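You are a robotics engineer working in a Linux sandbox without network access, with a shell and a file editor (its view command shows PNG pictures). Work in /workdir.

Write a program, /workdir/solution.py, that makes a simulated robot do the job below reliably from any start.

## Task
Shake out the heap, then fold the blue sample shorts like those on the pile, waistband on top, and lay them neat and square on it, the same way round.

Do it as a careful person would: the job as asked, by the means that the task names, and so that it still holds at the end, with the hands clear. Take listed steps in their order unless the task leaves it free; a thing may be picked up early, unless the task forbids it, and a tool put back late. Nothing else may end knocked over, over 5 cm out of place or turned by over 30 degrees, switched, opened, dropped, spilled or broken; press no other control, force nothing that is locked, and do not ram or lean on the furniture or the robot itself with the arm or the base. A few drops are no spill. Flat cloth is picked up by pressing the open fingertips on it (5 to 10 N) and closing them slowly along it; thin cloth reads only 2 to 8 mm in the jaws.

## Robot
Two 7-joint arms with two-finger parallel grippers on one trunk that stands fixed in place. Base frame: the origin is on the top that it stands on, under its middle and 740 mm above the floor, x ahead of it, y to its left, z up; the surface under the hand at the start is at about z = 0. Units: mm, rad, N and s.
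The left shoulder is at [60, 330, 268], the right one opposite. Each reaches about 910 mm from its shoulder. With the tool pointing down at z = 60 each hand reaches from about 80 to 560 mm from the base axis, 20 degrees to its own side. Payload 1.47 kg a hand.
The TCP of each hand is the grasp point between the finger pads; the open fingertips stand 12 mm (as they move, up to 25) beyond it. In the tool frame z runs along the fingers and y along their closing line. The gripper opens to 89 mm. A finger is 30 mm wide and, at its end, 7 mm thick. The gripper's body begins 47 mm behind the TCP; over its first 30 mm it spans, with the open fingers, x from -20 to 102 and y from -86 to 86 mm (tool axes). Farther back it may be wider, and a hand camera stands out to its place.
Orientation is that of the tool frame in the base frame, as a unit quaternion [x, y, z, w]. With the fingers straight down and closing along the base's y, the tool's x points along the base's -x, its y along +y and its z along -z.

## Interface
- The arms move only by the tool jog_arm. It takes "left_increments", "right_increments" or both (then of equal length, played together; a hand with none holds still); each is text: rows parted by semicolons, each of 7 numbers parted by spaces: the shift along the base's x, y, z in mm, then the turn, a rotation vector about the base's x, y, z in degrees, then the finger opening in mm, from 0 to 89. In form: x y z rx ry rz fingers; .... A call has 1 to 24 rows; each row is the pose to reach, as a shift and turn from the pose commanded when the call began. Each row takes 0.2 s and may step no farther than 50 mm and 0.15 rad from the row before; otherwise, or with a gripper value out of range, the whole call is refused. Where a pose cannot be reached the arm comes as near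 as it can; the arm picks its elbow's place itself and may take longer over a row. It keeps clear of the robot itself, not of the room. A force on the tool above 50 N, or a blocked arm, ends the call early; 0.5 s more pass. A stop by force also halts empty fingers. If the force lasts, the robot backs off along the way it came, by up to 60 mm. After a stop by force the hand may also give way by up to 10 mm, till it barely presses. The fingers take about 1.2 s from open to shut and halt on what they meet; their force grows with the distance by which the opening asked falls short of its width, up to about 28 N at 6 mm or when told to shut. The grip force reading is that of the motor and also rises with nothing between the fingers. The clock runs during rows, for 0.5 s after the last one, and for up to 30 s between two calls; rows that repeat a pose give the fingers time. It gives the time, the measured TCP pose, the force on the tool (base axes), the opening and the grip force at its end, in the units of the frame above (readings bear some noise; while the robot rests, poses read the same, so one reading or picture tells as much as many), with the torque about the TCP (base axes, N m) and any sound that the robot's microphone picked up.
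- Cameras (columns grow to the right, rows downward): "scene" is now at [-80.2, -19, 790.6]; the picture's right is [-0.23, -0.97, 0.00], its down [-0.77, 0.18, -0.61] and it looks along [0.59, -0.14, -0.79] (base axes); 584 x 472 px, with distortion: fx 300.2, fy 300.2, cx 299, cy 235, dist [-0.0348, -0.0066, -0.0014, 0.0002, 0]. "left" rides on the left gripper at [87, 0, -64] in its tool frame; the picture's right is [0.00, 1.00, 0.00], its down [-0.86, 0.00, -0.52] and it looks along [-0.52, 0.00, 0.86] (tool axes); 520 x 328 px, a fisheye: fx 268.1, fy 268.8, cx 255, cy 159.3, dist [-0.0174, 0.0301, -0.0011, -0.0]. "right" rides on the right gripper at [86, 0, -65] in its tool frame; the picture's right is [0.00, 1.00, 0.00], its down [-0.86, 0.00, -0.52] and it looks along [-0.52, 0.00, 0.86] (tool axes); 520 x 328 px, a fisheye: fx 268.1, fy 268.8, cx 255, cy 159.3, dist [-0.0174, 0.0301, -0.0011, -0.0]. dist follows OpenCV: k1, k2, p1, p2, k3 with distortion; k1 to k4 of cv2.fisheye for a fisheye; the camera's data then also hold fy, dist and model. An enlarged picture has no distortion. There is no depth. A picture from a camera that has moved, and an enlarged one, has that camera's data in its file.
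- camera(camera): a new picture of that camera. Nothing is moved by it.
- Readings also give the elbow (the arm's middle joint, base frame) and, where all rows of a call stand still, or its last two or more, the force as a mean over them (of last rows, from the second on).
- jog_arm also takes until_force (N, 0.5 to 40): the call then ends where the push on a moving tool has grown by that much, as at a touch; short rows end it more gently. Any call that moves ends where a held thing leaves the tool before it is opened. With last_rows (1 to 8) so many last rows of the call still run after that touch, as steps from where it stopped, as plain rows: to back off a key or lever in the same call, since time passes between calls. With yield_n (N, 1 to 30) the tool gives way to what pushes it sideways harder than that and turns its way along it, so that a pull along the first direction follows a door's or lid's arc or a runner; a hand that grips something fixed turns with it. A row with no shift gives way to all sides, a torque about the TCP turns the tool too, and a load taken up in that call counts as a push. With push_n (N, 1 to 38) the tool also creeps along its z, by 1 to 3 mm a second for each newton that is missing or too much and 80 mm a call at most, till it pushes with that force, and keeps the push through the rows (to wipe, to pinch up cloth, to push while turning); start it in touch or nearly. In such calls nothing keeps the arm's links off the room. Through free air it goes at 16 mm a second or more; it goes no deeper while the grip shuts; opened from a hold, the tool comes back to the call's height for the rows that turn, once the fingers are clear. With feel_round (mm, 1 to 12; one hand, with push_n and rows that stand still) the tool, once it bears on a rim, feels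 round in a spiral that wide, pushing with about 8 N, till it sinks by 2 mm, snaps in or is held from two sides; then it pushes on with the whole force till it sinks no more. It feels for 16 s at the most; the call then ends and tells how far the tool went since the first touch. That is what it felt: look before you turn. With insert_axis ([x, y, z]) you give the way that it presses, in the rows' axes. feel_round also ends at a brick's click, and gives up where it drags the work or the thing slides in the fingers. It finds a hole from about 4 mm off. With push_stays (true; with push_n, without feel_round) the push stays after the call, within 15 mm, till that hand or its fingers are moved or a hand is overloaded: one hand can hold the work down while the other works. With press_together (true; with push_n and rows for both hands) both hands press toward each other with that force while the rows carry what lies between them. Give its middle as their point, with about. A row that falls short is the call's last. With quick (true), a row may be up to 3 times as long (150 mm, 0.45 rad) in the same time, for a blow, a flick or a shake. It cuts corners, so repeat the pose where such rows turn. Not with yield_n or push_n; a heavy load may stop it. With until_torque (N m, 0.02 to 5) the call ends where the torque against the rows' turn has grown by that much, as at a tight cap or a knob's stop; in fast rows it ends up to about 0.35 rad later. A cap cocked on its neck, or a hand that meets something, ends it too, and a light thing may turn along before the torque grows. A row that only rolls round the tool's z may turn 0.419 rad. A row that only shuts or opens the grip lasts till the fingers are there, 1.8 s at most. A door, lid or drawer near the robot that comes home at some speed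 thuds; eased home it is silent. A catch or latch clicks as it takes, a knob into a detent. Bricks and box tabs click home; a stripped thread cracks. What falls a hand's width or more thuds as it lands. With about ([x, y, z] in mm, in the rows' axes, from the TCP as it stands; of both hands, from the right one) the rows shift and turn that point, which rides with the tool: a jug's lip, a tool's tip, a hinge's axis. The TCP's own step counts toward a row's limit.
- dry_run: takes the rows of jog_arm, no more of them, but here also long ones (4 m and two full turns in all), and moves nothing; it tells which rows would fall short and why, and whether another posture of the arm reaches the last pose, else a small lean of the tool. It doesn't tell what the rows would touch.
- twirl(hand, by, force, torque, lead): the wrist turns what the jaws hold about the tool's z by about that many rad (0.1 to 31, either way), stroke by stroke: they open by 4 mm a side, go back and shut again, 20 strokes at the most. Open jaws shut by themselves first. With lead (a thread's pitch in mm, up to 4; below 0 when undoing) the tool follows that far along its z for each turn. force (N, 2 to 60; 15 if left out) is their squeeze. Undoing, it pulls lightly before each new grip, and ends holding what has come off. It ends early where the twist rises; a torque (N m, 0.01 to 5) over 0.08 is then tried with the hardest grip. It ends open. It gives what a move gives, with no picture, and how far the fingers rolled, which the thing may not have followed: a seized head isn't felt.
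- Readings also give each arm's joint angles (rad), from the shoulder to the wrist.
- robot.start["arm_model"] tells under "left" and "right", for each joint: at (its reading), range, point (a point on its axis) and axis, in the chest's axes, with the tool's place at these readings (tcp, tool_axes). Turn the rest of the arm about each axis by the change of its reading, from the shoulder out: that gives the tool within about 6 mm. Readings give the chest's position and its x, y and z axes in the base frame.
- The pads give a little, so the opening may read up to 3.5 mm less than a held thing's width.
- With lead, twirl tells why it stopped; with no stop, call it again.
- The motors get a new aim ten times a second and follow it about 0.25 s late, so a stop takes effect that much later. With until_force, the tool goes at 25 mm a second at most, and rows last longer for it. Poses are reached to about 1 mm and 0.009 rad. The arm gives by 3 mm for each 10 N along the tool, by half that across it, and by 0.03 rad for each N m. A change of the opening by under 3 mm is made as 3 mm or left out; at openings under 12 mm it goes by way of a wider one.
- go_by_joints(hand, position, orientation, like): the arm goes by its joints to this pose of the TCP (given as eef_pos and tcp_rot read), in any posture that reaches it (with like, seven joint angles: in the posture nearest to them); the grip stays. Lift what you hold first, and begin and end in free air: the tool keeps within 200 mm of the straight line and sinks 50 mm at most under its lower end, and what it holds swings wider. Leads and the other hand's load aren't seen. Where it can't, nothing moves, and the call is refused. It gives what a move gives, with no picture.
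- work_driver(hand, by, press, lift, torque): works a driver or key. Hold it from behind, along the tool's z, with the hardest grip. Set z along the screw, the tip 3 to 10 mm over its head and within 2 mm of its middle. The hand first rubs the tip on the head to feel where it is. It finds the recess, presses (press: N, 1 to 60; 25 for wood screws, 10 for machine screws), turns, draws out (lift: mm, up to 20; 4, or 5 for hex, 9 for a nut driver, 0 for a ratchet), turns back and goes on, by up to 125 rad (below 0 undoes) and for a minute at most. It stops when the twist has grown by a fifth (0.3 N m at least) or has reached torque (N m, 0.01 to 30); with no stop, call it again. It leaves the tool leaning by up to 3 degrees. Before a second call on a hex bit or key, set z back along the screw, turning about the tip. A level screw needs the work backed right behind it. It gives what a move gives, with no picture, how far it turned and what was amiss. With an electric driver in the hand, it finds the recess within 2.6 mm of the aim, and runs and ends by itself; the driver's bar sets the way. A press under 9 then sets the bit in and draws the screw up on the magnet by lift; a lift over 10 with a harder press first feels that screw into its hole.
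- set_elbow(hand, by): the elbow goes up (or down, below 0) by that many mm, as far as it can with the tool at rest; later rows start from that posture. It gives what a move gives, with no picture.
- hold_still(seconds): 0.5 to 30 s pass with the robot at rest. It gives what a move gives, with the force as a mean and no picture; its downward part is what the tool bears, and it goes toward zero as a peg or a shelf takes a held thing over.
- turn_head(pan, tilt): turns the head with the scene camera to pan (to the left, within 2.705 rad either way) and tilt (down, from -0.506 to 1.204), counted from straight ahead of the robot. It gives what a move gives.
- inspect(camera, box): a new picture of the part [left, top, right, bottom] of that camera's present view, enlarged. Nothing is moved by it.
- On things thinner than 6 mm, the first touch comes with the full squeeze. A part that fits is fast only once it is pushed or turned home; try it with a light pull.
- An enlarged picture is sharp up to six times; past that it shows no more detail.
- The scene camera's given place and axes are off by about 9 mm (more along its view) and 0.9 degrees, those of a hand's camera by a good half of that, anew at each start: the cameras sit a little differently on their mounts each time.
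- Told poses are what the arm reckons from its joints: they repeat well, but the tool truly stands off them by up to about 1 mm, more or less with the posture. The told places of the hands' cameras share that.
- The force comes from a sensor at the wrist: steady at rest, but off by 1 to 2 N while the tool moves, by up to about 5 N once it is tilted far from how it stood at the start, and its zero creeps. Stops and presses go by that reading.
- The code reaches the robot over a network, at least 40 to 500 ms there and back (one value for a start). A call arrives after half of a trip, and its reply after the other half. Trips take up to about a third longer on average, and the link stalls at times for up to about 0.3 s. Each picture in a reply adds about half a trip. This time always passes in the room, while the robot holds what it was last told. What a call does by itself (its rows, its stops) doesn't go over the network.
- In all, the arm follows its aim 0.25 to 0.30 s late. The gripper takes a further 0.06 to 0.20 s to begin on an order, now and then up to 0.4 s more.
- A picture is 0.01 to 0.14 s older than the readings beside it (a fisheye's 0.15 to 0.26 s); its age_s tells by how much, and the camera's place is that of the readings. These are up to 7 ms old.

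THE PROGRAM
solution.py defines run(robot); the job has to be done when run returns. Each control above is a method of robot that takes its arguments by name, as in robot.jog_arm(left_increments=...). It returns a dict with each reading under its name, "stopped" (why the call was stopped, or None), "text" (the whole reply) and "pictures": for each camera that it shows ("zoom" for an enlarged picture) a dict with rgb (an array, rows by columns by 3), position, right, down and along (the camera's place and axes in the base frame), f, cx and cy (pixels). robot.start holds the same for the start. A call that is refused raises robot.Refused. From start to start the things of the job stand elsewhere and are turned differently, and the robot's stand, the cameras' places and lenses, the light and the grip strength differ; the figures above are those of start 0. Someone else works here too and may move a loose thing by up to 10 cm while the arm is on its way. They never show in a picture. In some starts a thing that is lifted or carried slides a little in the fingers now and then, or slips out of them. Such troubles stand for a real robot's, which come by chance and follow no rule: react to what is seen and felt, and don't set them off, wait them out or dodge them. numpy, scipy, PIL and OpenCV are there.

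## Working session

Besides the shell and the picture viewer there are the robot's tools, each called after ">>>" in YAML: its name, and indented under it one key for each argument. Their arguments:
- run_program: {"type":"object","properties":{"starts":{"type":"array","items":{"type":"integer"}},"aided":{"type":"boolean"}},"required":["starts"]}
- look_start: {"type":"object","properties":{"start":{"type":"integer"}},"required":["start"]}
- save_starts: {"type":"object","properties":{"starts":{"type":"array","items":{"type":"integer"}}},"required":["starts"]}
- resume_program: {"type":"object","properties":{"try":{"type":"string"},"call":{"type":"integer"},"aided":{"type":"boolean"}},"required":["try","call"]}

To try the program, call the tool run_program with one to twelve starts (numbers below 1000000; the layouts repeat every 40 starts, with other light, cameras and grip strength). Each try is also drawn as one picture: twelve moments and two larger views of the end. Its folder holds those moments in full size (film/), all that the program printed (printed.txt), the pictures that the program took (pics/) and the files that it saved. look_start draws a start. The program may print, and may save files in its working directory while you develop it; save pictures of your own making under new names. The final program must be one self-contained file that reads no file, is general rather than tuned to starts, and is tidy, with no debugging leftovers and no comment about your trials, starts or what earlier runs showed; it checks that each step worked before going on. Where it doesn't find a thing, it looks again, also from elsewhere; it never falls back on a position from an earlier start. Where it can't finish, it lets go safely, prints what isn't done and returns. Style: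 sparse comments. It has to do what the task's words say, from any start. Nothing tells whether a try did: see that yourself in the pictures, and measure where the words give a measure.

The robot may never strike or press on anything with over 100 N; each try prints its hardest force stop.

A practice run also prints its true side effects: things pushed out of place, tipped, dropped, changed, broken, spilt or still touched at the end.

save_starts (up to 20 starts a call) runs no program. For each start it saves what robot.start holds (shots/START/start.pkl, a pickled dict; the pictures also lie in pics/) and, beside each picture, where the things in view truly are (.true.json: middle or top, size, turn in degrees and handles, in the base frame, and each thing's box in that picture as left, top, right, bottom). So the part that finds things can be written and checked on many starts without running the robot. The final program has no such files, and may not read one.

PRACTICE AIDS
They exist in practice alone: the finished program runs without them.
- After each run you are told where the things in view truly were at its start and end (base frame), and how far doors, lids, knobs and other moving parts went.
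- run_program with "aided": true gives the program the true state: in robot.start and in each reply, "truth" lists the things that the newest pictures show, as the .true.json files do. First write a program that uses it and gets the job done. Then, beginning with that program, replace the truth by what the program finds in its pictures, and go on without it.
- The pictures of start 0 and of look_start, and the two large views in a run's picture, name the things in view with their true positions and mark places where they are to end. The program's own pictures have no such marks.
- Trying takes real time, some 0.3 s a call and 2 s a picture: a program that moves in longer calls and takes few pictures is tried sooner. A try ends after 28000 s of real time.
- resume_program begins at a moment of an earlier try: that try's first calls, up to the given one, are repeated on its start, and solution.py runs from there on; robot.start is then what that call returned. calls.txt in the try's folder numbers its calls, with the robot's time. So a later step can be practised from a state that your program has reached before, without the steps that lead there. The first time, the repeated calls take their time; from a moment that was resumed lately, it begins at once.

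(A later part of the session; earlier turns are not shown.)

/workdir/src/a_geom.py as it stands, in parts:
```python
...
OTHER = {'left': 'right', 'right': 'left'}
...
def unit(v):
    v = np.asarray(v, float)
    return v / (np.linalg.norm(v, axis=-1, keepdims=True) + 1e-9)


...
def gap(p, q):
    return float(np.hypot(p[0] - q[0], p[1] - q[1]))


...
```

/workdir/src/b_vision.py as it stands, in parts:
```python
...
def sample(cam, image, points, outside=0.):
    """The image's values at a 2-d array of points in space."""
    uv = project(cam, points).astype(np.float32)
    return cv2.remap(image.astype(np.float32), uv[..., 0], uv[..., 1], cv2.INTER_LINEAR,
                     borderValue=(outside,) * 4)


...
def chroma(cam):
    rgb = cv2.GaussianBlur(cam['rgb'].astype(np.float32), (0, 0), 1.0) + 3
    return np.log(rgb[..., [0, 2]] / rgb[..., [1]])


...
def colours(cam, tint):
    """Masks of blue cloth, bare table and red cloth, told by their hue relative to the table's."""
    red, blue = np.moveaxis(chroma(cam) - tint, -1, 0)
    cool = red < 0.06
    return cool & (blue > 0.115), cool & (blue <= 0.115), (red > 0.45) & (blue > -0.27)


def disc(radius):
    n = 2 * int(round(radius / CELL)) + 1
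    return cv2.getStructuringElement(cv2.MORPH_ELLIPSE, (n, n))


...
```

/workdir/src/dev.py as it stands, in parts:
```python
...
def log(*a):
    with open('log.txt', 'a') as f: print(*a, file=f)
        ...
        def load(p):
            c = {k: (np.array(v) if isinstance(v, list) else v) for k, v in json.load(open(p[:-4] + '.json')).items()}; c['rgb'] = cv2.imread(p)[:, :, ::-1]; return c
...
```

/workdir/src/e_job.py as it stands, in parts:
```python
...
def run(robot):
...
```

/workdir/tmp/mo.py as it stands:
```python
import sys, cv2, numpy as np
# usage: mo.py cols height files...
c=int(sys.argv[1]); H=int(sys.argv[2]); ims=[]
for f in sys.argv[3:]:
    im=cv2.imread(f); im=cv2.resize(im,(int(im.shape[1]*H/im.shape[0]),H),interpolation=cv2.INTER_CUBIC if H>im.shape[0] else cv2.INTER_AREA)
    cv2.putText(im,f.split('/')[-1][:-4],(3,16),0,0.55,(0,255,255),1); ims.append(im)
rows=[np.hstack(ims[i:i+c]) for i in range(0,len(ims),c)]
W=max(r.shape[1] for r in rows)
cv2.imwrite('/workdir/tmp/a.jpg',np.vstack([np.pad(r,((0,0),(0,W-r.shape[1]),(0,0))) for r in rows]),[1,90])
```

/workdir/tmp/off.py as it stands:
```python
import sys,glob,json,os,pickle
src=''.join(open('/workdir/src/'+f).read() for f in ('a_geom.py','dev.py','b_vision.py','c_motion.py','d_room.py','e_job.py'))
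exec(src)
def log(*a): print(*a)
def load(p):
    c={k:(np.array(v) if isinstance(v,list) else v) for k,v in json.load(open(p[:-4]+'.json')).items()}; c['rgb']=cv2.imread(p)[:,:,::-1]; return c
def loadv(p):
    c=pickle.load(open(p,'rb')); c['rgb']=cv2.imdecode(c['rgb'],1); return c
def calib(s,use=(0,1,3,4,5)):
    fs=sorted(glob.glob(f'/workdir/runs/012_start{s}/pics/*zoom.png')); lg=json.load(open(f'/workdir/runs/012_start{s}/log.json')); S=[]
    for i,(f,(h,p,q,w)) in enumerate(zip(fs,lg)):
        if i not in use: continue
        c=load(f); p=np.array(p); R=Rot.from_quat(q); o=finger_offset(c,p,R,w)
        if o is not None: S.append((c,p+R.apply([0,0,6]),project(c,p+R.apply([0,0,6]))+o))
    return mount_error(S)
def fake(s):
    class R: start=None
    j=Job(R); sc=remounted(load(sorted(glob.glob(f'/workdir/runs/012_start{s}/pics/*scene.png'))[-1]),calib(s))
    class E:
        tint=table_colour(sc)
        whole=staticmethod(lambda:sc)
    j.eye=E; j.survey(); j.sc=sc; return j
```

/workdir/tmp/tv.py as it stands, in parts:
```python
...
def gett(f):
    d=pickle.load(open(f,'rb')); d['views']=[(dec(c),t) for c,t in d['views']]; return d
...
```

View /workdir/tmp/a.jpg

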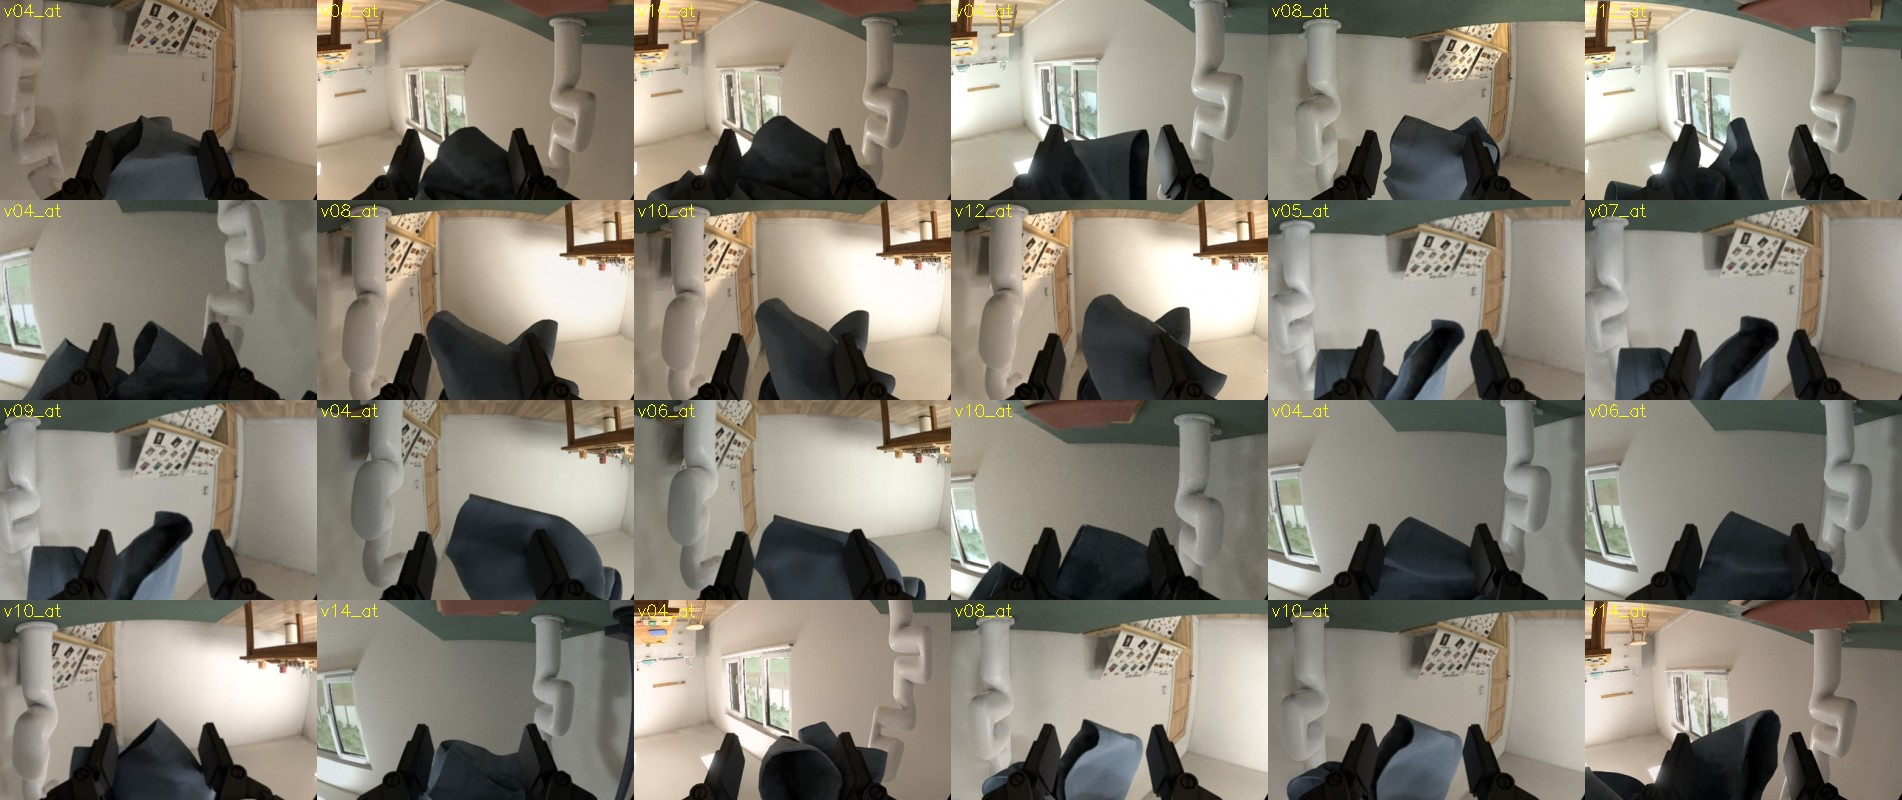

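```bash
cd /workdir; grep -HE "^r t.* el-?[0-9]+" runs/*/log.txt | sed -E 's/^runs\/([^/]*)\/log.txt:(.*) el(-?[0-9]+) .*/\3 \1 \2/' | sort -n | tail -25 | cut -c1-170; grep -h "stopped in" runs/*/log.txt | sed -E 's/[0-9.]+/N/g' | sort | uniq -c | sort -rn | head -20 | cut -c1-250; cat tmp/el.py | head -30
```

```text
-106 034_start69 r t198.7 [ 357. -303.   80.] err [ 0. -0.  0.] face -54 [-1.  1.] F [ 0.  0. -0.] w 49.9 g 0.0 q 0.2 -0.3 -0.1 2.8 -0.0 0.6 1.0
-104 034_start40 r t306.8 [ 442. -496.  520.] err [-23.   2. -71.] face -90 [ 0. -1.] F [-0.  0. -0.] w 4.0 g 28.1 q 0.2 -0.2 -0.5 1.6 -0.1 1.7 1.3
-103 034_start54 r t160.1 [ 358. -289.   80.] err [1. 0. 0.] face -54 [-0.  1.] F [-0. -0. -0.] w 50.4 g 0.1 q 0.3 -0.3 -0.2 2.8 -0.1 0.6 1.1
-103 035_start116 r t35.8 [ 247. -103.  220.] err [-1. -2. -3.] face -35 [-0.  0.] F [ 0. -0. -1.] w 4.0 g 27.8 q 0.3 -0.7 0.5 2.6 0.3 1.2 1.2
-101 032_start2 r t122.3 [ 129. -134.  470.] err [ 0. -0.  0.] face 90 [-0.  0.] F [-0.  0. -1.] w 6.4 g 21.4 q 0.5 -0.8 0.3 1.9 0.2 2.0 -0.7
-101 034_start40 r t226.6 [ 441. -496.  519.] err [-33.  -5. -73.] face -93 [ 1. -1.] F [-1.  1. -0.] w 4.3 g 17.6 q 0.1 -0.3 -0.5 1.7 -0.1 1.7 1.3
-98 013_start0 r t71.0 [ 435. -460.  461.] err [-29. -12. -69.] face 20 [-1.  0.] F [-0.  2. -1.] w 3.1 g 27.9 q -0.1 -0.3 -0.2 1.9 -0.1 1.6 -0.7
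-93 033_start14 r t155.5 [ 337. -305.   80.] err [ 0. -0. -0.] face -60 [-6. -1.] F [0. 0. 0.] w 49.6 g 0.0 q 0.4 -0.3 -0.3 2.8 -0.1 0.7 1.2
-88 014_start5 r t142.2 [ 644. -369.  530.] err [ 4.  3. -2.] face 125 [55. -2.] F [1. 2. 0.] w 3.1 g 7.5 q -0.2 -0.2 0.1 1.9 0.1 0.5 -2.3
-88 014_start5 r t143.1 [ 648. -366.  528.] err [-0.  4. -3.] face 125 [55. -2.] F [ 1.  2. -1.] w 3.1 g 7.6 q -0.2 -0.2 0.1 1.9 0.1 0.5 -2.3
-88 014_start5 r t144.3 [ 529. -450.  400.] err [119.  91. 125.] face 126 [56. -2.] F [ 1.  2. -1.] w 3.1 g 7.0 q -0.2 -0.2 0.1 1.9 0.1 0.5 -2.3
-88 032_start35 r t197.6 [ 144. -181.  415.] err [-1.  1. -1.] face 90 [-4. -8.] F [-0.  1. -1.] w 4.8 g 27.8 q 0.5 -0.9 0.3 2.1 0.1 2.0 -0.9
-87 030_start4 r t192.6 [ 165. -234.  470.] err [-0.  0. -0.] face -108 [-11. -10.] F [ 0.  5. -0.] w 6.5 g 12.9 q 0.0 -0.8 0.3 1.9 0.1 2.3 2.2
-83 015_start1 r t213.9 [ 210. -266.  384.] err [106. -15.  38.] face 54 [-30.  -1.] F [-1.  3. -0.] w 5.9 g 4.6 q 0.0 -0.2 0.1 1.7 0.1 2.2 -0.8
-83 015_start5 r t88.9 [ 219. -259.  530.] err [115.  -4.  -2.] face 136 [-12.   2.] F [-0.  0. -1.] w 6.8 g 3.4 q -0.1 -0.2 0.2 1.4 0.1 2.2 -2.2
-82 032_start2 r t125.0 [ 129. -134.  415.] err [-0.  1. -0.] face 90 [-0.  0.] F [ 0.  0. -2.] w 6.4 g 21.7 q 0.6 -0.9 0.3 2.1 0.2 1.9 -0.8
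-80 015_start13 r t210.6 [ 165. -176.  380.] err [ 0.  0. -1.] face 54 [-5. -7.] F [ 0.  4. -1.] w 4.4 g 17.4 q 0.4 -0.9 0.3 2.2 0.2 1.9 -0.3
-78 032_start5 r t169.3 [ 531. -301.  520.] err [-39.  -1. -77.] face -21 [7. 1.] F [ 0.  1. -1.] w 3.7 g 10.1 q 0.2 -0.2 -0.1 1.7 -0.0 1.6 0.4
-76 032_start22 r t165.9 [ 133. -181.  470.] err [-0. -0. -0.] face 84 [-5. -9.] F [ 0.  2. -1.] w 4.9 g 18.6 q 0.2 -0.8 0.4 1.9 0.2 2.2 -0.9
-65 013_start1 r t27.1 [431. -95. 598.] err [-28.  11. -70.] face 33 [16. 10.] F [ 0.  0. -2.] w 4.0 g 27.9 q 0.2 -0.3 0.3 1.6 0.1 1.5 -0.1
-62 015_start13 r t114.6 [ 145. -213.  498.] err [0. 0. 0.] face -80 [-2. -4.] F [ 1.  4. -1.] w 3.2 g 28.4 q -0.1 -0.9 0.3 1.8 0.2 2.3 1.6
-53 032_start22 r t167.9 [ 133. -181.  415.] err [1. 0. 0.] face 84 [-5. -9.] F [ 0.  1. -0.] w 4.9 g 18.5 q 0.2 -0.9 0.4 2.1 0.2 2.1 -0.9
-35 025_start3 r t148.2 [ 154. -144.  420.] err [ 0. -0.  1.] face -52 [-0. -0.] F [ 0.  3. -1.] w 3.6 g 24.8 q 0.0 -1.0 0.4 2.1 0.4 2.0 1.3
-34 025_start13 r t91.0 [ 149. -135.  404.] err [ 0. -1.  0.] face -64 [0. 0.] F [ 0.  3. -1.] w 4.4 g 27.8 q 0.1 -1.0 0.4 2.2 0.4 1.9 1.6
-29 025_start2 r t145.4 [ 141. -137.  396.] err [ 0. -0.  0.] face -48 [ 0. -0.] F [ 0.  2. -1.] w 3.2 g 5.2 q 0.1 -1.0 0.4 2.2 0.4 1.9 1.3
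    140     ["stopped in row N (left hand): the force on the tool changed by as much as was asked; the commanded pose now lies on the row's line, as far along as the tool got"]
    119     ["stopped in row N (right hand): the force on the tool changed by as much as was asked; the commanded pose now lies on the row's line, as far along as the tool got"]
     19     ['the right forearm leant on something, up to N N', 'stopped in row N (right hand): the arm was blocked (forearm on something outside); the commanded pose is now the measured one']
     13     ['stopped in row N (left hand): the held thing left the tool; the commanded pose is now the measured one']
      6     ['stopped in row N (right hand): the held thing left the tool; the commanded pose is now the measured one']
      5     ['stopped in row N (left hand): the force on the tool passed its limit at N N (the readings are from after the stop) (hand on the other arm); the commanded pose is now the measured one']
      3     ['stopped in row N (right hand): the force on the tool passed its limit at N N (the readings are from after the stop) (hand on the other arm); the commanded pose is now the measured one']
      3     ['stopped in row N (left hand): the force on the tool passed its limit at N N (the readings are from after the stop); the commanded pose is now the measured one']
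      2     ['left hand out of reach, approached as far as the arm can: row N (row N: the arm would meet the other arm; short by N mm and N rad)', 'right hand out of reach, approached as far as the arm can: row N (row N: the arm would meet the other 
      1     ['the right wrist leant on something, up to N N', 'stopped in row N (right hand): the arm was blocked; the commanded pose is now the measured one']
      1     ['stopped in row N (right hand): the arm was blocked (hand on the other arm); the commanded pose is now the measured one']
      1     ['left hand out of reach, approached as far as the arm can: row N (row N: the arm would meet the other arm; short by N mm and N rad)', 'right hand out of reach, approached as far as the arm can: row N (row N: the arm would meet the other 
      1     ["stopped in row N (right hand): the force on the tool changed by as much as was asked (hand on the other arm); the commanded pose now lies on the row's line, as far along as the tool got"]
exec(open('/workdir/tmp/off.py').read())
import re
rows=[]
for f in sorted(glob.glob('/workdir/runs/015_*/log.txt')):
    for x in open(f):
        if x.startswith('table'):
            m=re.match(r'table \[(.*?)\] (\S+) (\S+)',x); T=Frame([float(v) for v in m[1].split()],float(m[2])); wall=float(m[3]); print(f[-18:],T.origin,T.yaw,round(wall),'shoulder clearance',round(wall-T.local(SHOULDER['right'])[1]))
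        m=re.match(r'r t([\d.]+) \[(.*?)\] err \[(.*?)\] face (\S+) \[(.*?)\] F .* q (.*) el(\S+)',x)
        if m:
            v=lambda s:np.array([float(t) for t in s.split()])
            p=v(m[2])+v(m[3]); lean=np.append(v(m[5]),0)
            L,e=arm_shape('right',p,lean[None]); mod=T.local(e[0])[1]-wall
            rows.append((float(m[7]),mod,L[0],*p,*lean[:2],f[-16:-8],m[6],m[4]))
rows.sort(key=lambda r:-r[0])
for r in rows[:16]: print('act %d model %d L %d p %d %d %d lean %d %d'%r[:8],r[8:])
d=np.array([r[0]-r[1] for r in rows]); print(np.percentile(d,[0,5,50,95,100]))
rows.sort(key=lambda r:-(r[0]-r[1]))
for r in rows[:8]: print('act %d model %d L %d p %d %d %d lean %d %d'%r[:8],r[8:])
```

```bash
cd /workdir; grep -B2 -H "forearm leant" runs/*/log.txt | grep -E "r t" | sed -E 's/^runs\///; s/\/log.txt//' | cut -c1-190 | head -30; grep -H "left the tool" runs/*/log.txt | cut -d/ -f2 | uniq -c | tr '\n' ' '; for r in 035_start109 033_start0 032_start0; do grep -B2 "left the tool" runs/$r/log.txt | cut -c1-170; done
```

```text
013_start0-r t71.0 [ 435. -460.  461.] err [-29. -12. -69.] face 20 [-1.  0.] F [-0.  2. -1.] w 3.1 g 27.9 q -0.1 -0.3 -0.2 1.9 -0.1 1.6 -0.7 el-98 317s
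013_start0-r t74.7 [ 743. -285.   32.] err [-0. -1.  1.] face -15 [ 0. -0.] F [-0.  0.  0.] w 3.1 g 27.6 q 0.2 1.0 -0.2 1.1 0.2 1.0 0.3 el-354 342s
013_start1-r t24.2 [430. -95. 600.] err [ 1.  0. -2.] face 32 [16. 10.] F [ 1.  0. -3.] w 4.0 g 27.8 q 0.2 -0.1 0.3 1.1 0.0 1.8 -0.0 el-129 67s
013_start1-r t27.1 [431. -95. 598.] err [-28.  11. -70.] face 33 [16. 10.] F [ 0.  0. -2.] w 4.0 g 27.9 q 0.2 -0.3 0.3 1.6 0.1 1.5 -0.1 el-65 83s
013_start1-r t70.0 [ 460. -402.  460.] err [-0. -0. -0.] face 20 [-13.   0.] F [-1.  3. -0.] w 5.3 g 27.8 q -0.1 0.1 -0.1 1.3 -0.0 2.0 -0.5 el-137 314s
014_start5-r t142.2 [ 644. -369.  530.] err [ 4.  3. -2.] face 125 [55. -2.] F [1. 2. 0.] w 3.1 g 7.5 q -0.2 -0.2 0.1 1.9 0.1 0.5 -2.3 el-88 852s
014_start5-r t143.1 [ 648. -366.  528.] err [-0.  4. -3.] face 125 [55. -2.] F [ 1.  2. -1.] w 3.1 g 7.6 q -0.2 -0.2 0.1 1.9 0.1 0.5 -2.3 el-88 856s
014_start5-r t144.3 [ 529. -450.  400.] err [119.  91. 125.] face 126 [56. -2.] F [ 1.  2. -1.] w 3.1 g 7.0 q -0.2 -0.2 0.1 1.9 0.1 0.5 -2.3 el-88 864s
014_start5-r t148.3 [761. -93. 110.] err [-1. -3.  2.] face 125 [13.  4.] F [ 0.  0. -0.] w 3.1 g 7.2 q 0.2 0.9 0.2 1.1 -0.2 0.9 -1.8 el-315 886s
015_start1-r t213.9 [ 210. -266.  384.] err [106. -15.  38.] face 54 [-30.  -1.] F [-1.  3. -0.] w 5.9 g 4.6 q 0.0 -0.2 0.1 1.7 0.1 2.2 -0.8 el-83 1077s
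015_start1-r t216.5 [ 569. -329.   30.] err [1. 2. 2.] face 48 [-0.  0.] F [0. 4. 3.] w 6.4 g 5.4 q -0.0 0.4 0.0 2.1 -0.0 0.6 -0.8 el-214 1087s
015_start5-r t88.9 [ 219. -259.  530.] err [115.  -4.  -2.] face 136 [-12.   2.] F [-0.  0. -1.] w 6.8 g 3.4 q -0.1 -0.2 0.2 1.4 0.1 2.2 -2.2 el-83 434s
030_start12-r t140.0 [ 640. -440.  380.] err [-345.   -5. -338.] face 101 [-9.  4.] F [0. 0. 0.] w 50.4 g 0.1 q 0.1 -0.2 -0.6 2.8 -0.2 0.7 -2.1 el-111 846s
030_start12-r t144.4 [ 640. -440.  380.] err [-341.    5. -331.] face 102 [-12.   4.] F [0. 0. 0.] w 88.8 g 0.0 q 0.2 -0.2 -0.6 2.8 -0.2 0.7 -2.0 el-115 858s
030_start12-r t148.1 [ 640. -440.  380.] err [-333.   13. -309.] face 102 [-15.   5.] F [0. 0. 0.] w 88.8 g 0.1 q 0.2 -0.2 -0.6 2.7 -0.1 0.9 -2.0 el-114 862s
032_start12-r t134.2 [ 355. -515.  520.] err [-20.  -1. -44.] face -52 [-4.  2.] F [ 0.  2. -1.] w 7.2 g 25.2 q -0.3 -0.3 -0.2 1.6 -0.1 1.9 0.4 el-121 695s
032_start12-r t179.5 [ 355. -516.  520.] err [-33.  -1. -67.] face -29 [-6.  3.] F [ 0.  2. -0.] w 3.1 g 28.1 q -0.3 -0.3 -0.2 1.7 -0.1 1.9 -0.0 el-112 940s
032_start12-r t185.9 [ 785. -233.  453.] err [-1.  2.  1.] face -11 [38.  5.] F [-1.  2. -0.] w 3.1 g 28.0 q 0.1 0.5 0.1 1.1 -0.1 0.9 0.4 el-285 978s
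032_start12-r t265.2 [ 357. -490.  520.] err [-14.   2. -37.] face -74 [-5.  2.] F [ 0.  3. -2.] w 3.1 g 27.6 q -0.2 -0.3 -0.2 1.6 -0.1 2.0 0.9 el-113 1374s
032_start5-r t169.3 [ 531. -301.  520.] err [-39.  -1. -77.] face -21 [7. 1.] F [ 0.  1. -1.] w 3.7 g 10.1 q 0.2 -0.2 -0.1 1.7 -0.0 1.6 0.4 el-78 898s
032_start5-r t174.0 [ 787. -247.  470.] err [-0. -1. -0.] face -19 [41.  5.] F [ 2.  1. -2.] w 3.7 g 9.9 q 0.2 0.4 -0.1 1.1 0.1 0.9 0.4 el-226 925s
033_start12-r t118.7 [ 356. -515.  520.] err [-14.   3. -39.] face 89 [-1.  0.] F [ 0.  2. -1.] w 9.2 g 25.7 q -0.4 -0.3 -0.1 1.6 -0.1 1.9 -2.1 el-122 471s
034_start40-r t226.6 [ 441. -496.  519.] err [-33.  -5. -73.] face -93 [ 1. -1.] F [-1.  1. -0.] w 4.3 g 17.6 q 0.1 -0.3 -0.5 1.7 -0.1 1.7 1.3 el-101 1677s
034_start40-r t232.7 [ 832. -325.  420.] err [-1. -1.  2.] face -97 [44.  0.] F [-0.  1. -0.] w 4.3 g 17.2 q 0.2 0.6 -0.3 1.1 0.2 0.8 1.6 el-299 1734s
034_start40-r t306.8 [ 442. -496.  520.] err [-23.   2. -71.] face -90 [ 0. -1.] F [-0.  0. -0.] w 4.0 g 28.1 q 0.2 -0.2 -0.5 1.6 -0.1 1.7 1.3 el-104 2255s
034_start51-r t111.2 [ 325. -501.  521.] err [-21.  -2. -46.] face -72 [-9.  5.] F [ 0.  2. -1.] w 3.9 g 27.8 q -0.4 -0.3 -0.2 1.6 -0.1 2.0 0.7 el-118 584s
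034_start51-r t179.3 [ 326. -454.  520.] err [-35.  -0. -65.] face -60 [-15.   6.] F [-0.  2.  0.] w 7.5 g 22.4 q -0.3 -0.4 -0.1 1.7 -0.1 2.1 0.6 el-107 1188s
034_start51-r t185.5 [766. -34. 420.] err [-3.  4. -1.] face -18 [38. 16.] F [-3.  3. -1.] w 7.3 g 21.6 q 0.2 0.6 0.2 1.1 -0.2 0.8 0.8 el-321 1286s
      2 015_start1       3 015_start13       1 015_start25       3 015_start3       1 015_start5       1 029_start12       1 030_start3       1 033_start0       1 033_start29       2 033_start36       1 033_start9       1 034_start62       1 035_start80 l t62.0 [381.  76. 521.] err [ 0. -0. -0.] face -96 [ 2. -2.] F [ 0. -0. -1.] w 0.0 g 19.0 q 0.7 -0.1 -0.0 1.3 0.0 1.9 -1.0 el-607 229s
r t62.0 [ 479. -476.  520.] err [ 0. -1.  0.] face -93 [ 3. -1.] F [-0. -0. -1.] w 3.9 g 27.3 q -0.1 0.1 -0.3 1.1 0.0 1.9 1.3 el-171 229s
    ['stopped in row 6 (left hand): the held thing left the tool; the commanded pose is now the measured one']
```

```bash
cd /workdir; python3 - <<'E'
import glob,re,collections,pickle,json,numpy as np
T={}
for f in glob.glob('runs/0[1-3]*/log.txt'):
    s=int(f.split('start')[1].split('/')[0])%40
    for l in open(f):
        m=re.match(r'table \[(.*?)\] (\S+) (\S+)',l)
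        if m: T[s]=([round(float(v)) for v in m[1].split()[:2]],float(m[2]),round(float(m[3]))); break
for s in sorted(T): print(s,T[s],end=' | ')
print()
# the leaflet stand is fixed to the room, so it gives the stand of each layout
for s in range(40):
    fs=glob.glob(f'shots/{s}/pics/*.true.json'); out=None
    for f in fs:
        for t in json.load(open(f)):
            if isinstance(t,dict) and 'leaflet' in t.get('name',''): out=t.get('middle')
    print(s,out,end=' | ')
E
```

```text
0 ([812, -160], 135.0, 791) | 1 ([843, -117], 135.0, 799) | 2 ([560, -386], 90.0, 760) | 3 ([558, -386], 90.0, 758) | 4 ([560, -390], 90.0, 760) | 5 ([845, -123], 135.0, 789) | 8 ([807, -157], 135.0, 789) | 9 ([851, -121], 135.0, 795) | 10 ([556, -386], 90.0, 756) | 11 ([809, -157], 135.0, 796) | 12 ([810, -152], 135.0, 800) | 13 ([562, -388], 90.0, 762) | 14 ([812, -158], 135.0, 791) | 22 ([560, -388], 90.0, 760) | 25 ([810, -160], 135.0, 786) | 27 ([808, -158], 135.0, 791) | 29 ([776, -122], 135.0, 791) | 32 ([560, -388], 90.0, 760) | 33 ([810, -156], 135.0, 793) | 35 ([556, -390], 89.5, 759) | 36 ([558, -386], 90.0, 758) | 39 ([808, -158], 135.0, 789) | 
0 None | 1 None | 2 None | 3 None | 4 None | 5 None | 6 None | 7 None | 8 None | 9 None | 10 None | 11 None | 12 None | 13 None | 14 None | 15 None | 16 None | 17 None | 18 None | 19 None | 20 None | 21 None | 22 None | 23 None | 24 None | 25 None | 26 None | 27 None | 28 None | 29 None | 30 None | 31 None | 32 None | 33 None | 34 None | 35 None | 36 None | 37 None | 38 None | 39 None | 
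```

```bash
cd /workdir; grep -vE "truth" runs/035_start109/log.txt | grep -A14 "CATCH 20" | cut -c1-170; python3 - <<'E'
import glob,re,subprocess
fs=[]
for d in sorted(glob.glob('/workdir/runs/035_*')):
    H=[l for l in open(d+'/log.txt') if l.startswith('HANG')]
    for l,f in zip(H,sorted(glob.glob(d+'/v*_hang.jpg'))):
        if len(l.split())==7: fs.append(f)
subprocess.run(['python3','/workdir/tmp/mo.py','7','270']+fs)
E
```

```text
CATCH 20 w 0.8 g 0.1
l t81.8 [430. 175. 520.] err [-0.  0. -1.] face 90 [-0.  0.] F [-0. -0. -1.] w 2.4 g 9.1 q 0.1 -0.0 0.3 1.2 0.0 2.0 2.0 el-615 484s
r t81.8 [ 430. -305.  520.] err [-0.  0.  0.] face -90 [0. 0.] F [ 0. -0.  0.] w 0.8 g 0.0 q -0.2 -0.2 0.2 1.3 0.0 2.0 1.6 el-148 484s
l t84.9 [430. 175. 519.] err [ 0. -0.  0.] face 90 [-0.  0.] F [ 0. -0. -1.] w 2.4 g 7.8 q 0.1 -0.0 0.3 1.2 0.0 2.0 2.0 el-615 503s
r t84.9 [ 430. -305.  520.] err [-0. -0. -0.] face -90 [0. 0.] F [ 0. -0.  0.] w 0.8 g 0.0 q -0.3 -0.2 0.3 1.3 0.1 2.0 1.6 el-150 503s
HANG H- 480 15 484 515 372
BOTTOM 509 [np.int64(0), np.int64(0), np.int64(0), np.int64(0), np.int64(0)]
r t86.9 [430. -65. 730.] err [ 1.  0. -0.] face -90 [39. 28.] F [ 0. -0.  0.] w 0.8 g 0.0 q -0.2 -0.2 0.5 1.1 0.2 1.4 2.1 el-149 517s
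l t86.9 [430. 127. 346.] err [ 0. -0.  0.] face 90 [  0. -70.] F [ 0.  0. -2.] w 2.4 g 8.2 q 0.1 -0.3 -0.1 2.4 1.2 1.4 1.1 el-584 517s
l t88.5 [430. 127. 346.] err [ 0. -0. -0.] face 90 [ -0. -70.] F [-0.  0. -2.] w 66.0 g 0.0 q 0.1 -0.3 -0.1 2.4 1.2 1.4 1.1 el-584 526s
l t89.3 [490. 165. 300.] err [0. 0. 1.] face 90 [ -0. -70.] F [ 0.  0. -2.] w 66.0 g 0.2 q 0.0 -0.0 -0.2 2.2 1.2 1.5 0.9 el-642 532s
r t91.9 [431. -65. 730.] err [ 0. -0. -0.] face -90 [39. 28.] F [-0. -0.  0.] w 0.8 g 0.0 q -0.2 -0.2 0.5 1.1 0.3 1.4 2.1 el-148 545s
HANG H- 461 697 726 728
l t93.8 [496. 115. 205.] err [-0. -0.  0.] face 90 [  0. -70.] F [ 0. -0. -2.] w 66.0 g 0.1 q 0.1 0.2 -0.1 2.3 1.3 1.3 0.7 el-671 558s
l t95.9 [366. 115. 155.] err [-0. -0.  0.] face 90 [ -0. -70.] F [ 0.  0. -2.] w 66.0 g 0.0 q 0.1 -0.1 -0.1 2.7 1.4 1.3 0.5 el-629 574s
```

View /workdir/tmp/a.jpg

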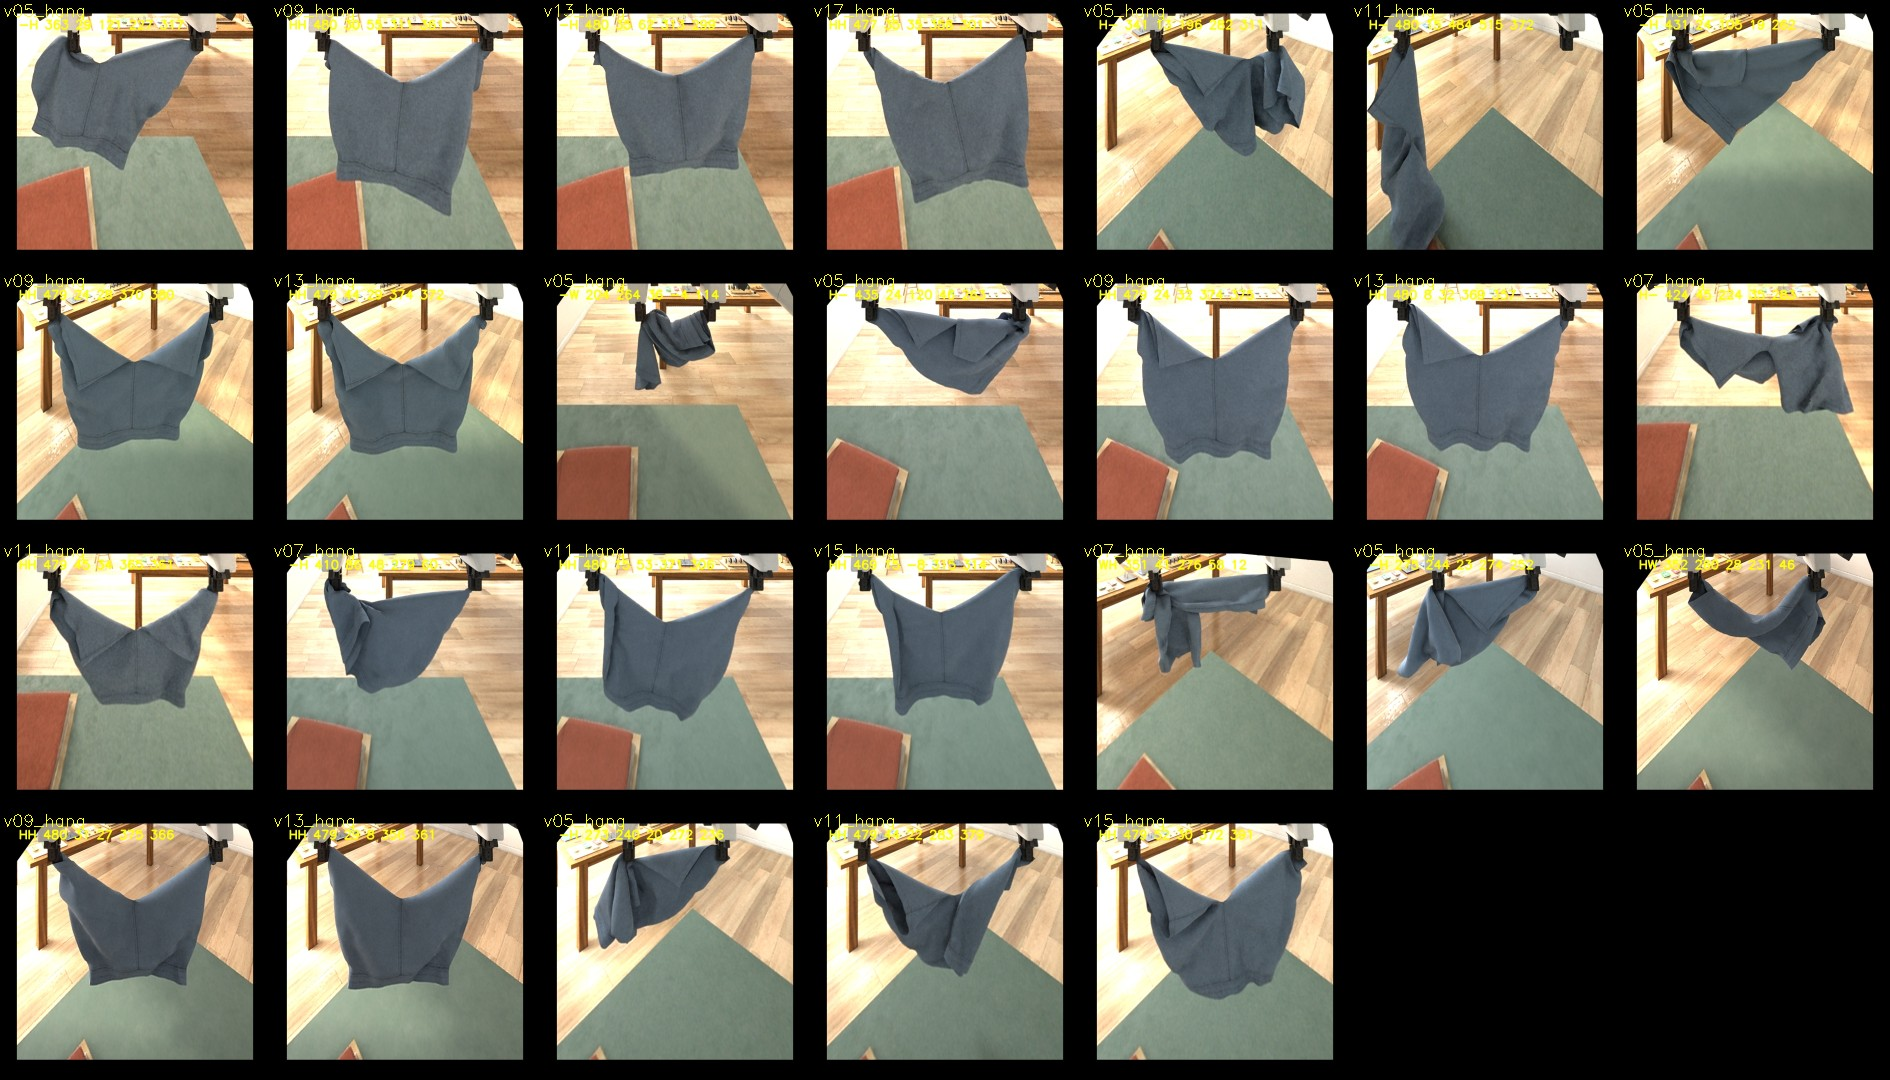

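```bash
cd /workdir; grep -hoE " w (0\.[1-9]|1\.[0-6]) g [0-9.]+" runs/*/log.txt | awk '{print $2, ($4>2?"grip":"none")}' | sort | uniq -c | tr '\n' ';'; cat > tmp/tw.py <<'E'
exec(open('/workdir/tmp/tv.py').read().split("if __name__")[0])
def silhouette(cam, tint):
    grey = cv2.GaussianBlur(np.log(cam['rgb'].sum(-1, dtype=np.float32) + 10), (0, 0), 1)
    behind = cv2.morphologyEx(grey, cv2.MORPH_CLOSE, np.ones((121, 121)))
    return colours(cam, tint)[0], (grey < behind - 0.65) & (chroma(cam)[..., 0] - tint[0] < 0.4)
def lowest_sight(cam, tint, top, dbg=None):
    drop, x = np.mgrid[-130:110:1., -200:201:1.]
    plane = np.dstack([top[0] + x, top[1] + 0 * x, cam['position'][2] - drop])
    blue, dark = (sample(cam, m, plane) > 0.5 for m in silhouette(cam, tint))
    mask = cv2.morphologyEx((blue | dark & (drop < 35)).astype(np.uint8), cv2.MORPH_OPEN, disc(5))
    count, labels = cv2.connectedComponents(mask)
    votes = np.bincount(labels[blue & (np.abs(x) < 110) & (drop < -40)], minlength=count)
    votes[0] = 0
    cloth = (votes > 0.2 * votes.max())[labels]
    if dbg is not None:
        im=sample(cam,cam['rgb'],plane)[...,::-1]; im=np.clip(im*170/np.percentile(im,70),0,255).astype(np.uint8).copy()
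        cs,_=cv2.findContours(cloth.astype(np.uint8),cv2.RETR_LIST,cv2.CHAIN_APPROX_NONE); cv2.drawContours(im,cs,-1,(0,255,0),1); dbg.append(im)
    if votes.max() < 100: return None
    bottom = drop[cloth].max()
    _, ends = cv2.connectedComponents((cloth & (drop > bottom - 9)).astype(np.uint8))
    end = ends == ends[cloth & (drop == bottom)][0]
    if dbg is not None: cv2.circle(im,(int(x[end].mean()+200),int(bottom+130)),5,(0,255,255),1)
    return np.array([top[0] + x[end].mean(), top[1], cam['position'][2] - bottom])
def meet(rays):
    A=[np.eye(3)-np.outer(d,d) for o,d in rays]
    return np.linalg.solve(sum(A),sum(a@o for a,(o,d) in zip(A,rays)))
if __name__=='__main__':
    ims=[]
    for f in sorted(glob.glob('/workdir/runs/'+sys.argv[1]+'/v*_tip.pkl')):
        d=gett(f); top=d['top']; tint=d['hand_tints'][OTHER[d['holder']]]; rays=[]; out=[]
        hv=[(c,t) for c,t in d['views'] if c.get('model')=='fisheye'][:2]
        if len(hv)<2: continue
        for c,t in hv:
            p=lowest_sight(c,tint,top,ims)
            if p is None: continue
            o=np.array(c['position']); rays.append((o,unit(p-o)))
            C=np.array(t['own_corners']); q=C[np.argmin(C[:,2])]; q2=o+(q-o)*(top[1]-o[1])/(q[1]-o[1]); out.append((p-q2)[::2]); cv2.circle(ims[-1],(int(q2[0]-top[0]+200),int(o[2]-q2[2]+130)),3,(0,0,255),-1)
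        if len(rays)==2 and gap(rays[0][0],rays[1][0])>20: print(f[14:],'L',round(top[2]-q[2]),*out,'tri',meet(rays)-q,'old',d['tip']-q)
    ims=[cv2.resize(i,(240,144),interpolation=cv2.INTER_AREA) for i in ims]; ims+=[ims[0]*0]*(-len(ims)%8)
    cv2.imwrite('/workdir/tmp/a.jpg',np.vstack([np.hstack(ims[i:i+8]) for i in range(0,len(ims),8)]),[1,92])
E
python3 tmp/tw.py '035_*'
```

```text
     10 0.8 none;     10 1.2 grip;      2 1.3 grip;      2 1.5 grip;     65 1.6 grip;035_start102/v03_tip.pkl L 398 [-4.  1.] [2. 1.] tri [ -3. -12.   0.] old [-3. -1.  4.]
035_start102/v07_tip.pkl L 543 [-6. -2.] [-7.  0.] tri [  6. -26.   2.] old [ -4. -11.   5.]
035_start102/v11_tip.pkl L 536 [-10.   2.] [-6.  1.] tri [ 5. 33.  6.] old [ 3. 10.  6.]
035_start102/v15_tip.pkl L 519 [-1. -0.] [-2. -0.] tri [  8. -26.  -2.] old [  7. -21.   6.]
035_start109/v03_tip.pkl L 384 [-1.  9.] [-18.   4.] tri [  1. -32.   8.] old [ 6.  1. 10.]
035_start109/v07_tip.pkl L 525 [4. 2.] [9. 2.] tri [  8. -12.   1.] old [ 138. -131.  -37.]
035_start109/v09_tip.pkl L 527 [7. 1.] [8. 2.] tri [8. 5. 2.] old [ 137. -118.  -31.]
035_start113/v03_tip.pkl L 473 [-2. -2.] [-1. -1.] tri [-1. 10. -1.] old [ 7. -1.  3.]
035_start113/v07_tip.pkl L 544 [10.  2.] [5. 3.] tri [ 2. 21. -0.] old [ 6. 15. 10.]
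035_start113/v11_tip.pkl L 550 [-7. -0.] [-3. -1.] tri [ -6. -49.  -3.] old [ -7. -49.   0.]
035_start115/v03_tip.pkl L 247 [-4. -0.] [-5.  0.] tri [-3.  9.  1.] old [-5. -8.  5.]
035_start115/v07_tip.pkl L 537 [2. 6.] [4. 7.] tri [  4. -12.   4.] old [ 5. -3. 16.]
035_start115/v09_tip.pkl L 537 [1. 6.] [2. 5.] tri [2. 4. 7.] old [11. 33. 15.]
035_start115/v11_tip.pkl L 537 [2. 5.] [2. 5.] tri [ 1. 11.  5.] old [ 3. 31. 11.]
035_start116/v03_tip.pkl L 472 [-9.  5.] [-9. -1.] tri [-8. -3.  1.] old [-13. -11.   2.]
035_start116/v07_tip.pkl L 524 [-17.  -7.] [-10.   3.] tri [-1. 21.  2.] old [-5. -6.  2.]
035_start116/v11_tip.pkl L 555 [-7.  4.] [-11.   2.] tri [  7. -22.   2.] old [  3. -26.   5.]
035_start80/v04_tip.pkl L 518 [1. 2.] [5. 3.] tri [-12.  29.  -6.] old [-19.  44.  -4.]
035_start80/v06_tip.pkl L 519 [2. 2.] [7. 2.] tri [-3. 18.  0.] old [-10.  36.   1.]
035_start80/v08_tip.pkl L 519 [2. 3.] [6. 3.] tri [-2. 15.  1.] old [-6. 33. -3.]
035_start82/v09_tip.pkl L 532 [-3.  2.] [-1.  3.] tri [ 1. 36.  7.] old [  4. -57.   2.]
035_start83/v03_tip.pkl L 452 [-11.  -1.] [-8. -2.] tri [-17. -27.  -5.] old [-18. -37.  -2.]
035_start83/v05_tip.pkl L 453 [-12.  -1.] [-7. -1.] tri [-12. -11.  -2.] old [-13. -26.  -1.]
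035_start83/v09_tip.pkl L 561 [3. 3.] [-4.  1.] tri [-10.  15.   2.] old [-11.  17.   7.]
035_start83/v13_tip.pkl L 506 [-2. -1.] [-7. -0.] tri [-3. 16.  1.] old [-6. 15.  0.]
035_start89/v07_tip.pkl L 520 [7. 7.] [-2.  9.] tri [-5. 16.  3.] old [-5. 26.  6.]
035_start92/v03_tip.pkl L 393 [12. -6.] [-3. -8.] tri [-4.  6. -5.] old [18. 22.  3.]
035_start92/v07_tip.pkl L 545 [ 1. -4.] [ 0. -6.] tri [ 9. 47. -0.] old [ 9. 15. -1.]
035_start92/v11_tip.pkl L 563 [15. -5.] [-7. -6.] tri [-8.  8. -3.] old [-10.   6.   0.]
035_start94/v03_tip.pkl L 304 [3. 2.] [12.  4.] tri [ 4. -9.  3.] old [8. 5. 6.]
035_start94/v07_tip.pkl L 522 [-2. -2.] [-2. -4.] tri [-6. 20. -8.] old [ 1. 57. -8.]
035_start94/v09_tip.pkl L 523 [-3. -3.] [-1. -2.] tri [-0. -4. -2.] old [12. 41. -3.]
035_start94/v13_tip.pkl L 571 [2. 8.] [7. 6.] tri [ 10. -55.   8.] old [20. -4. 25.]
```

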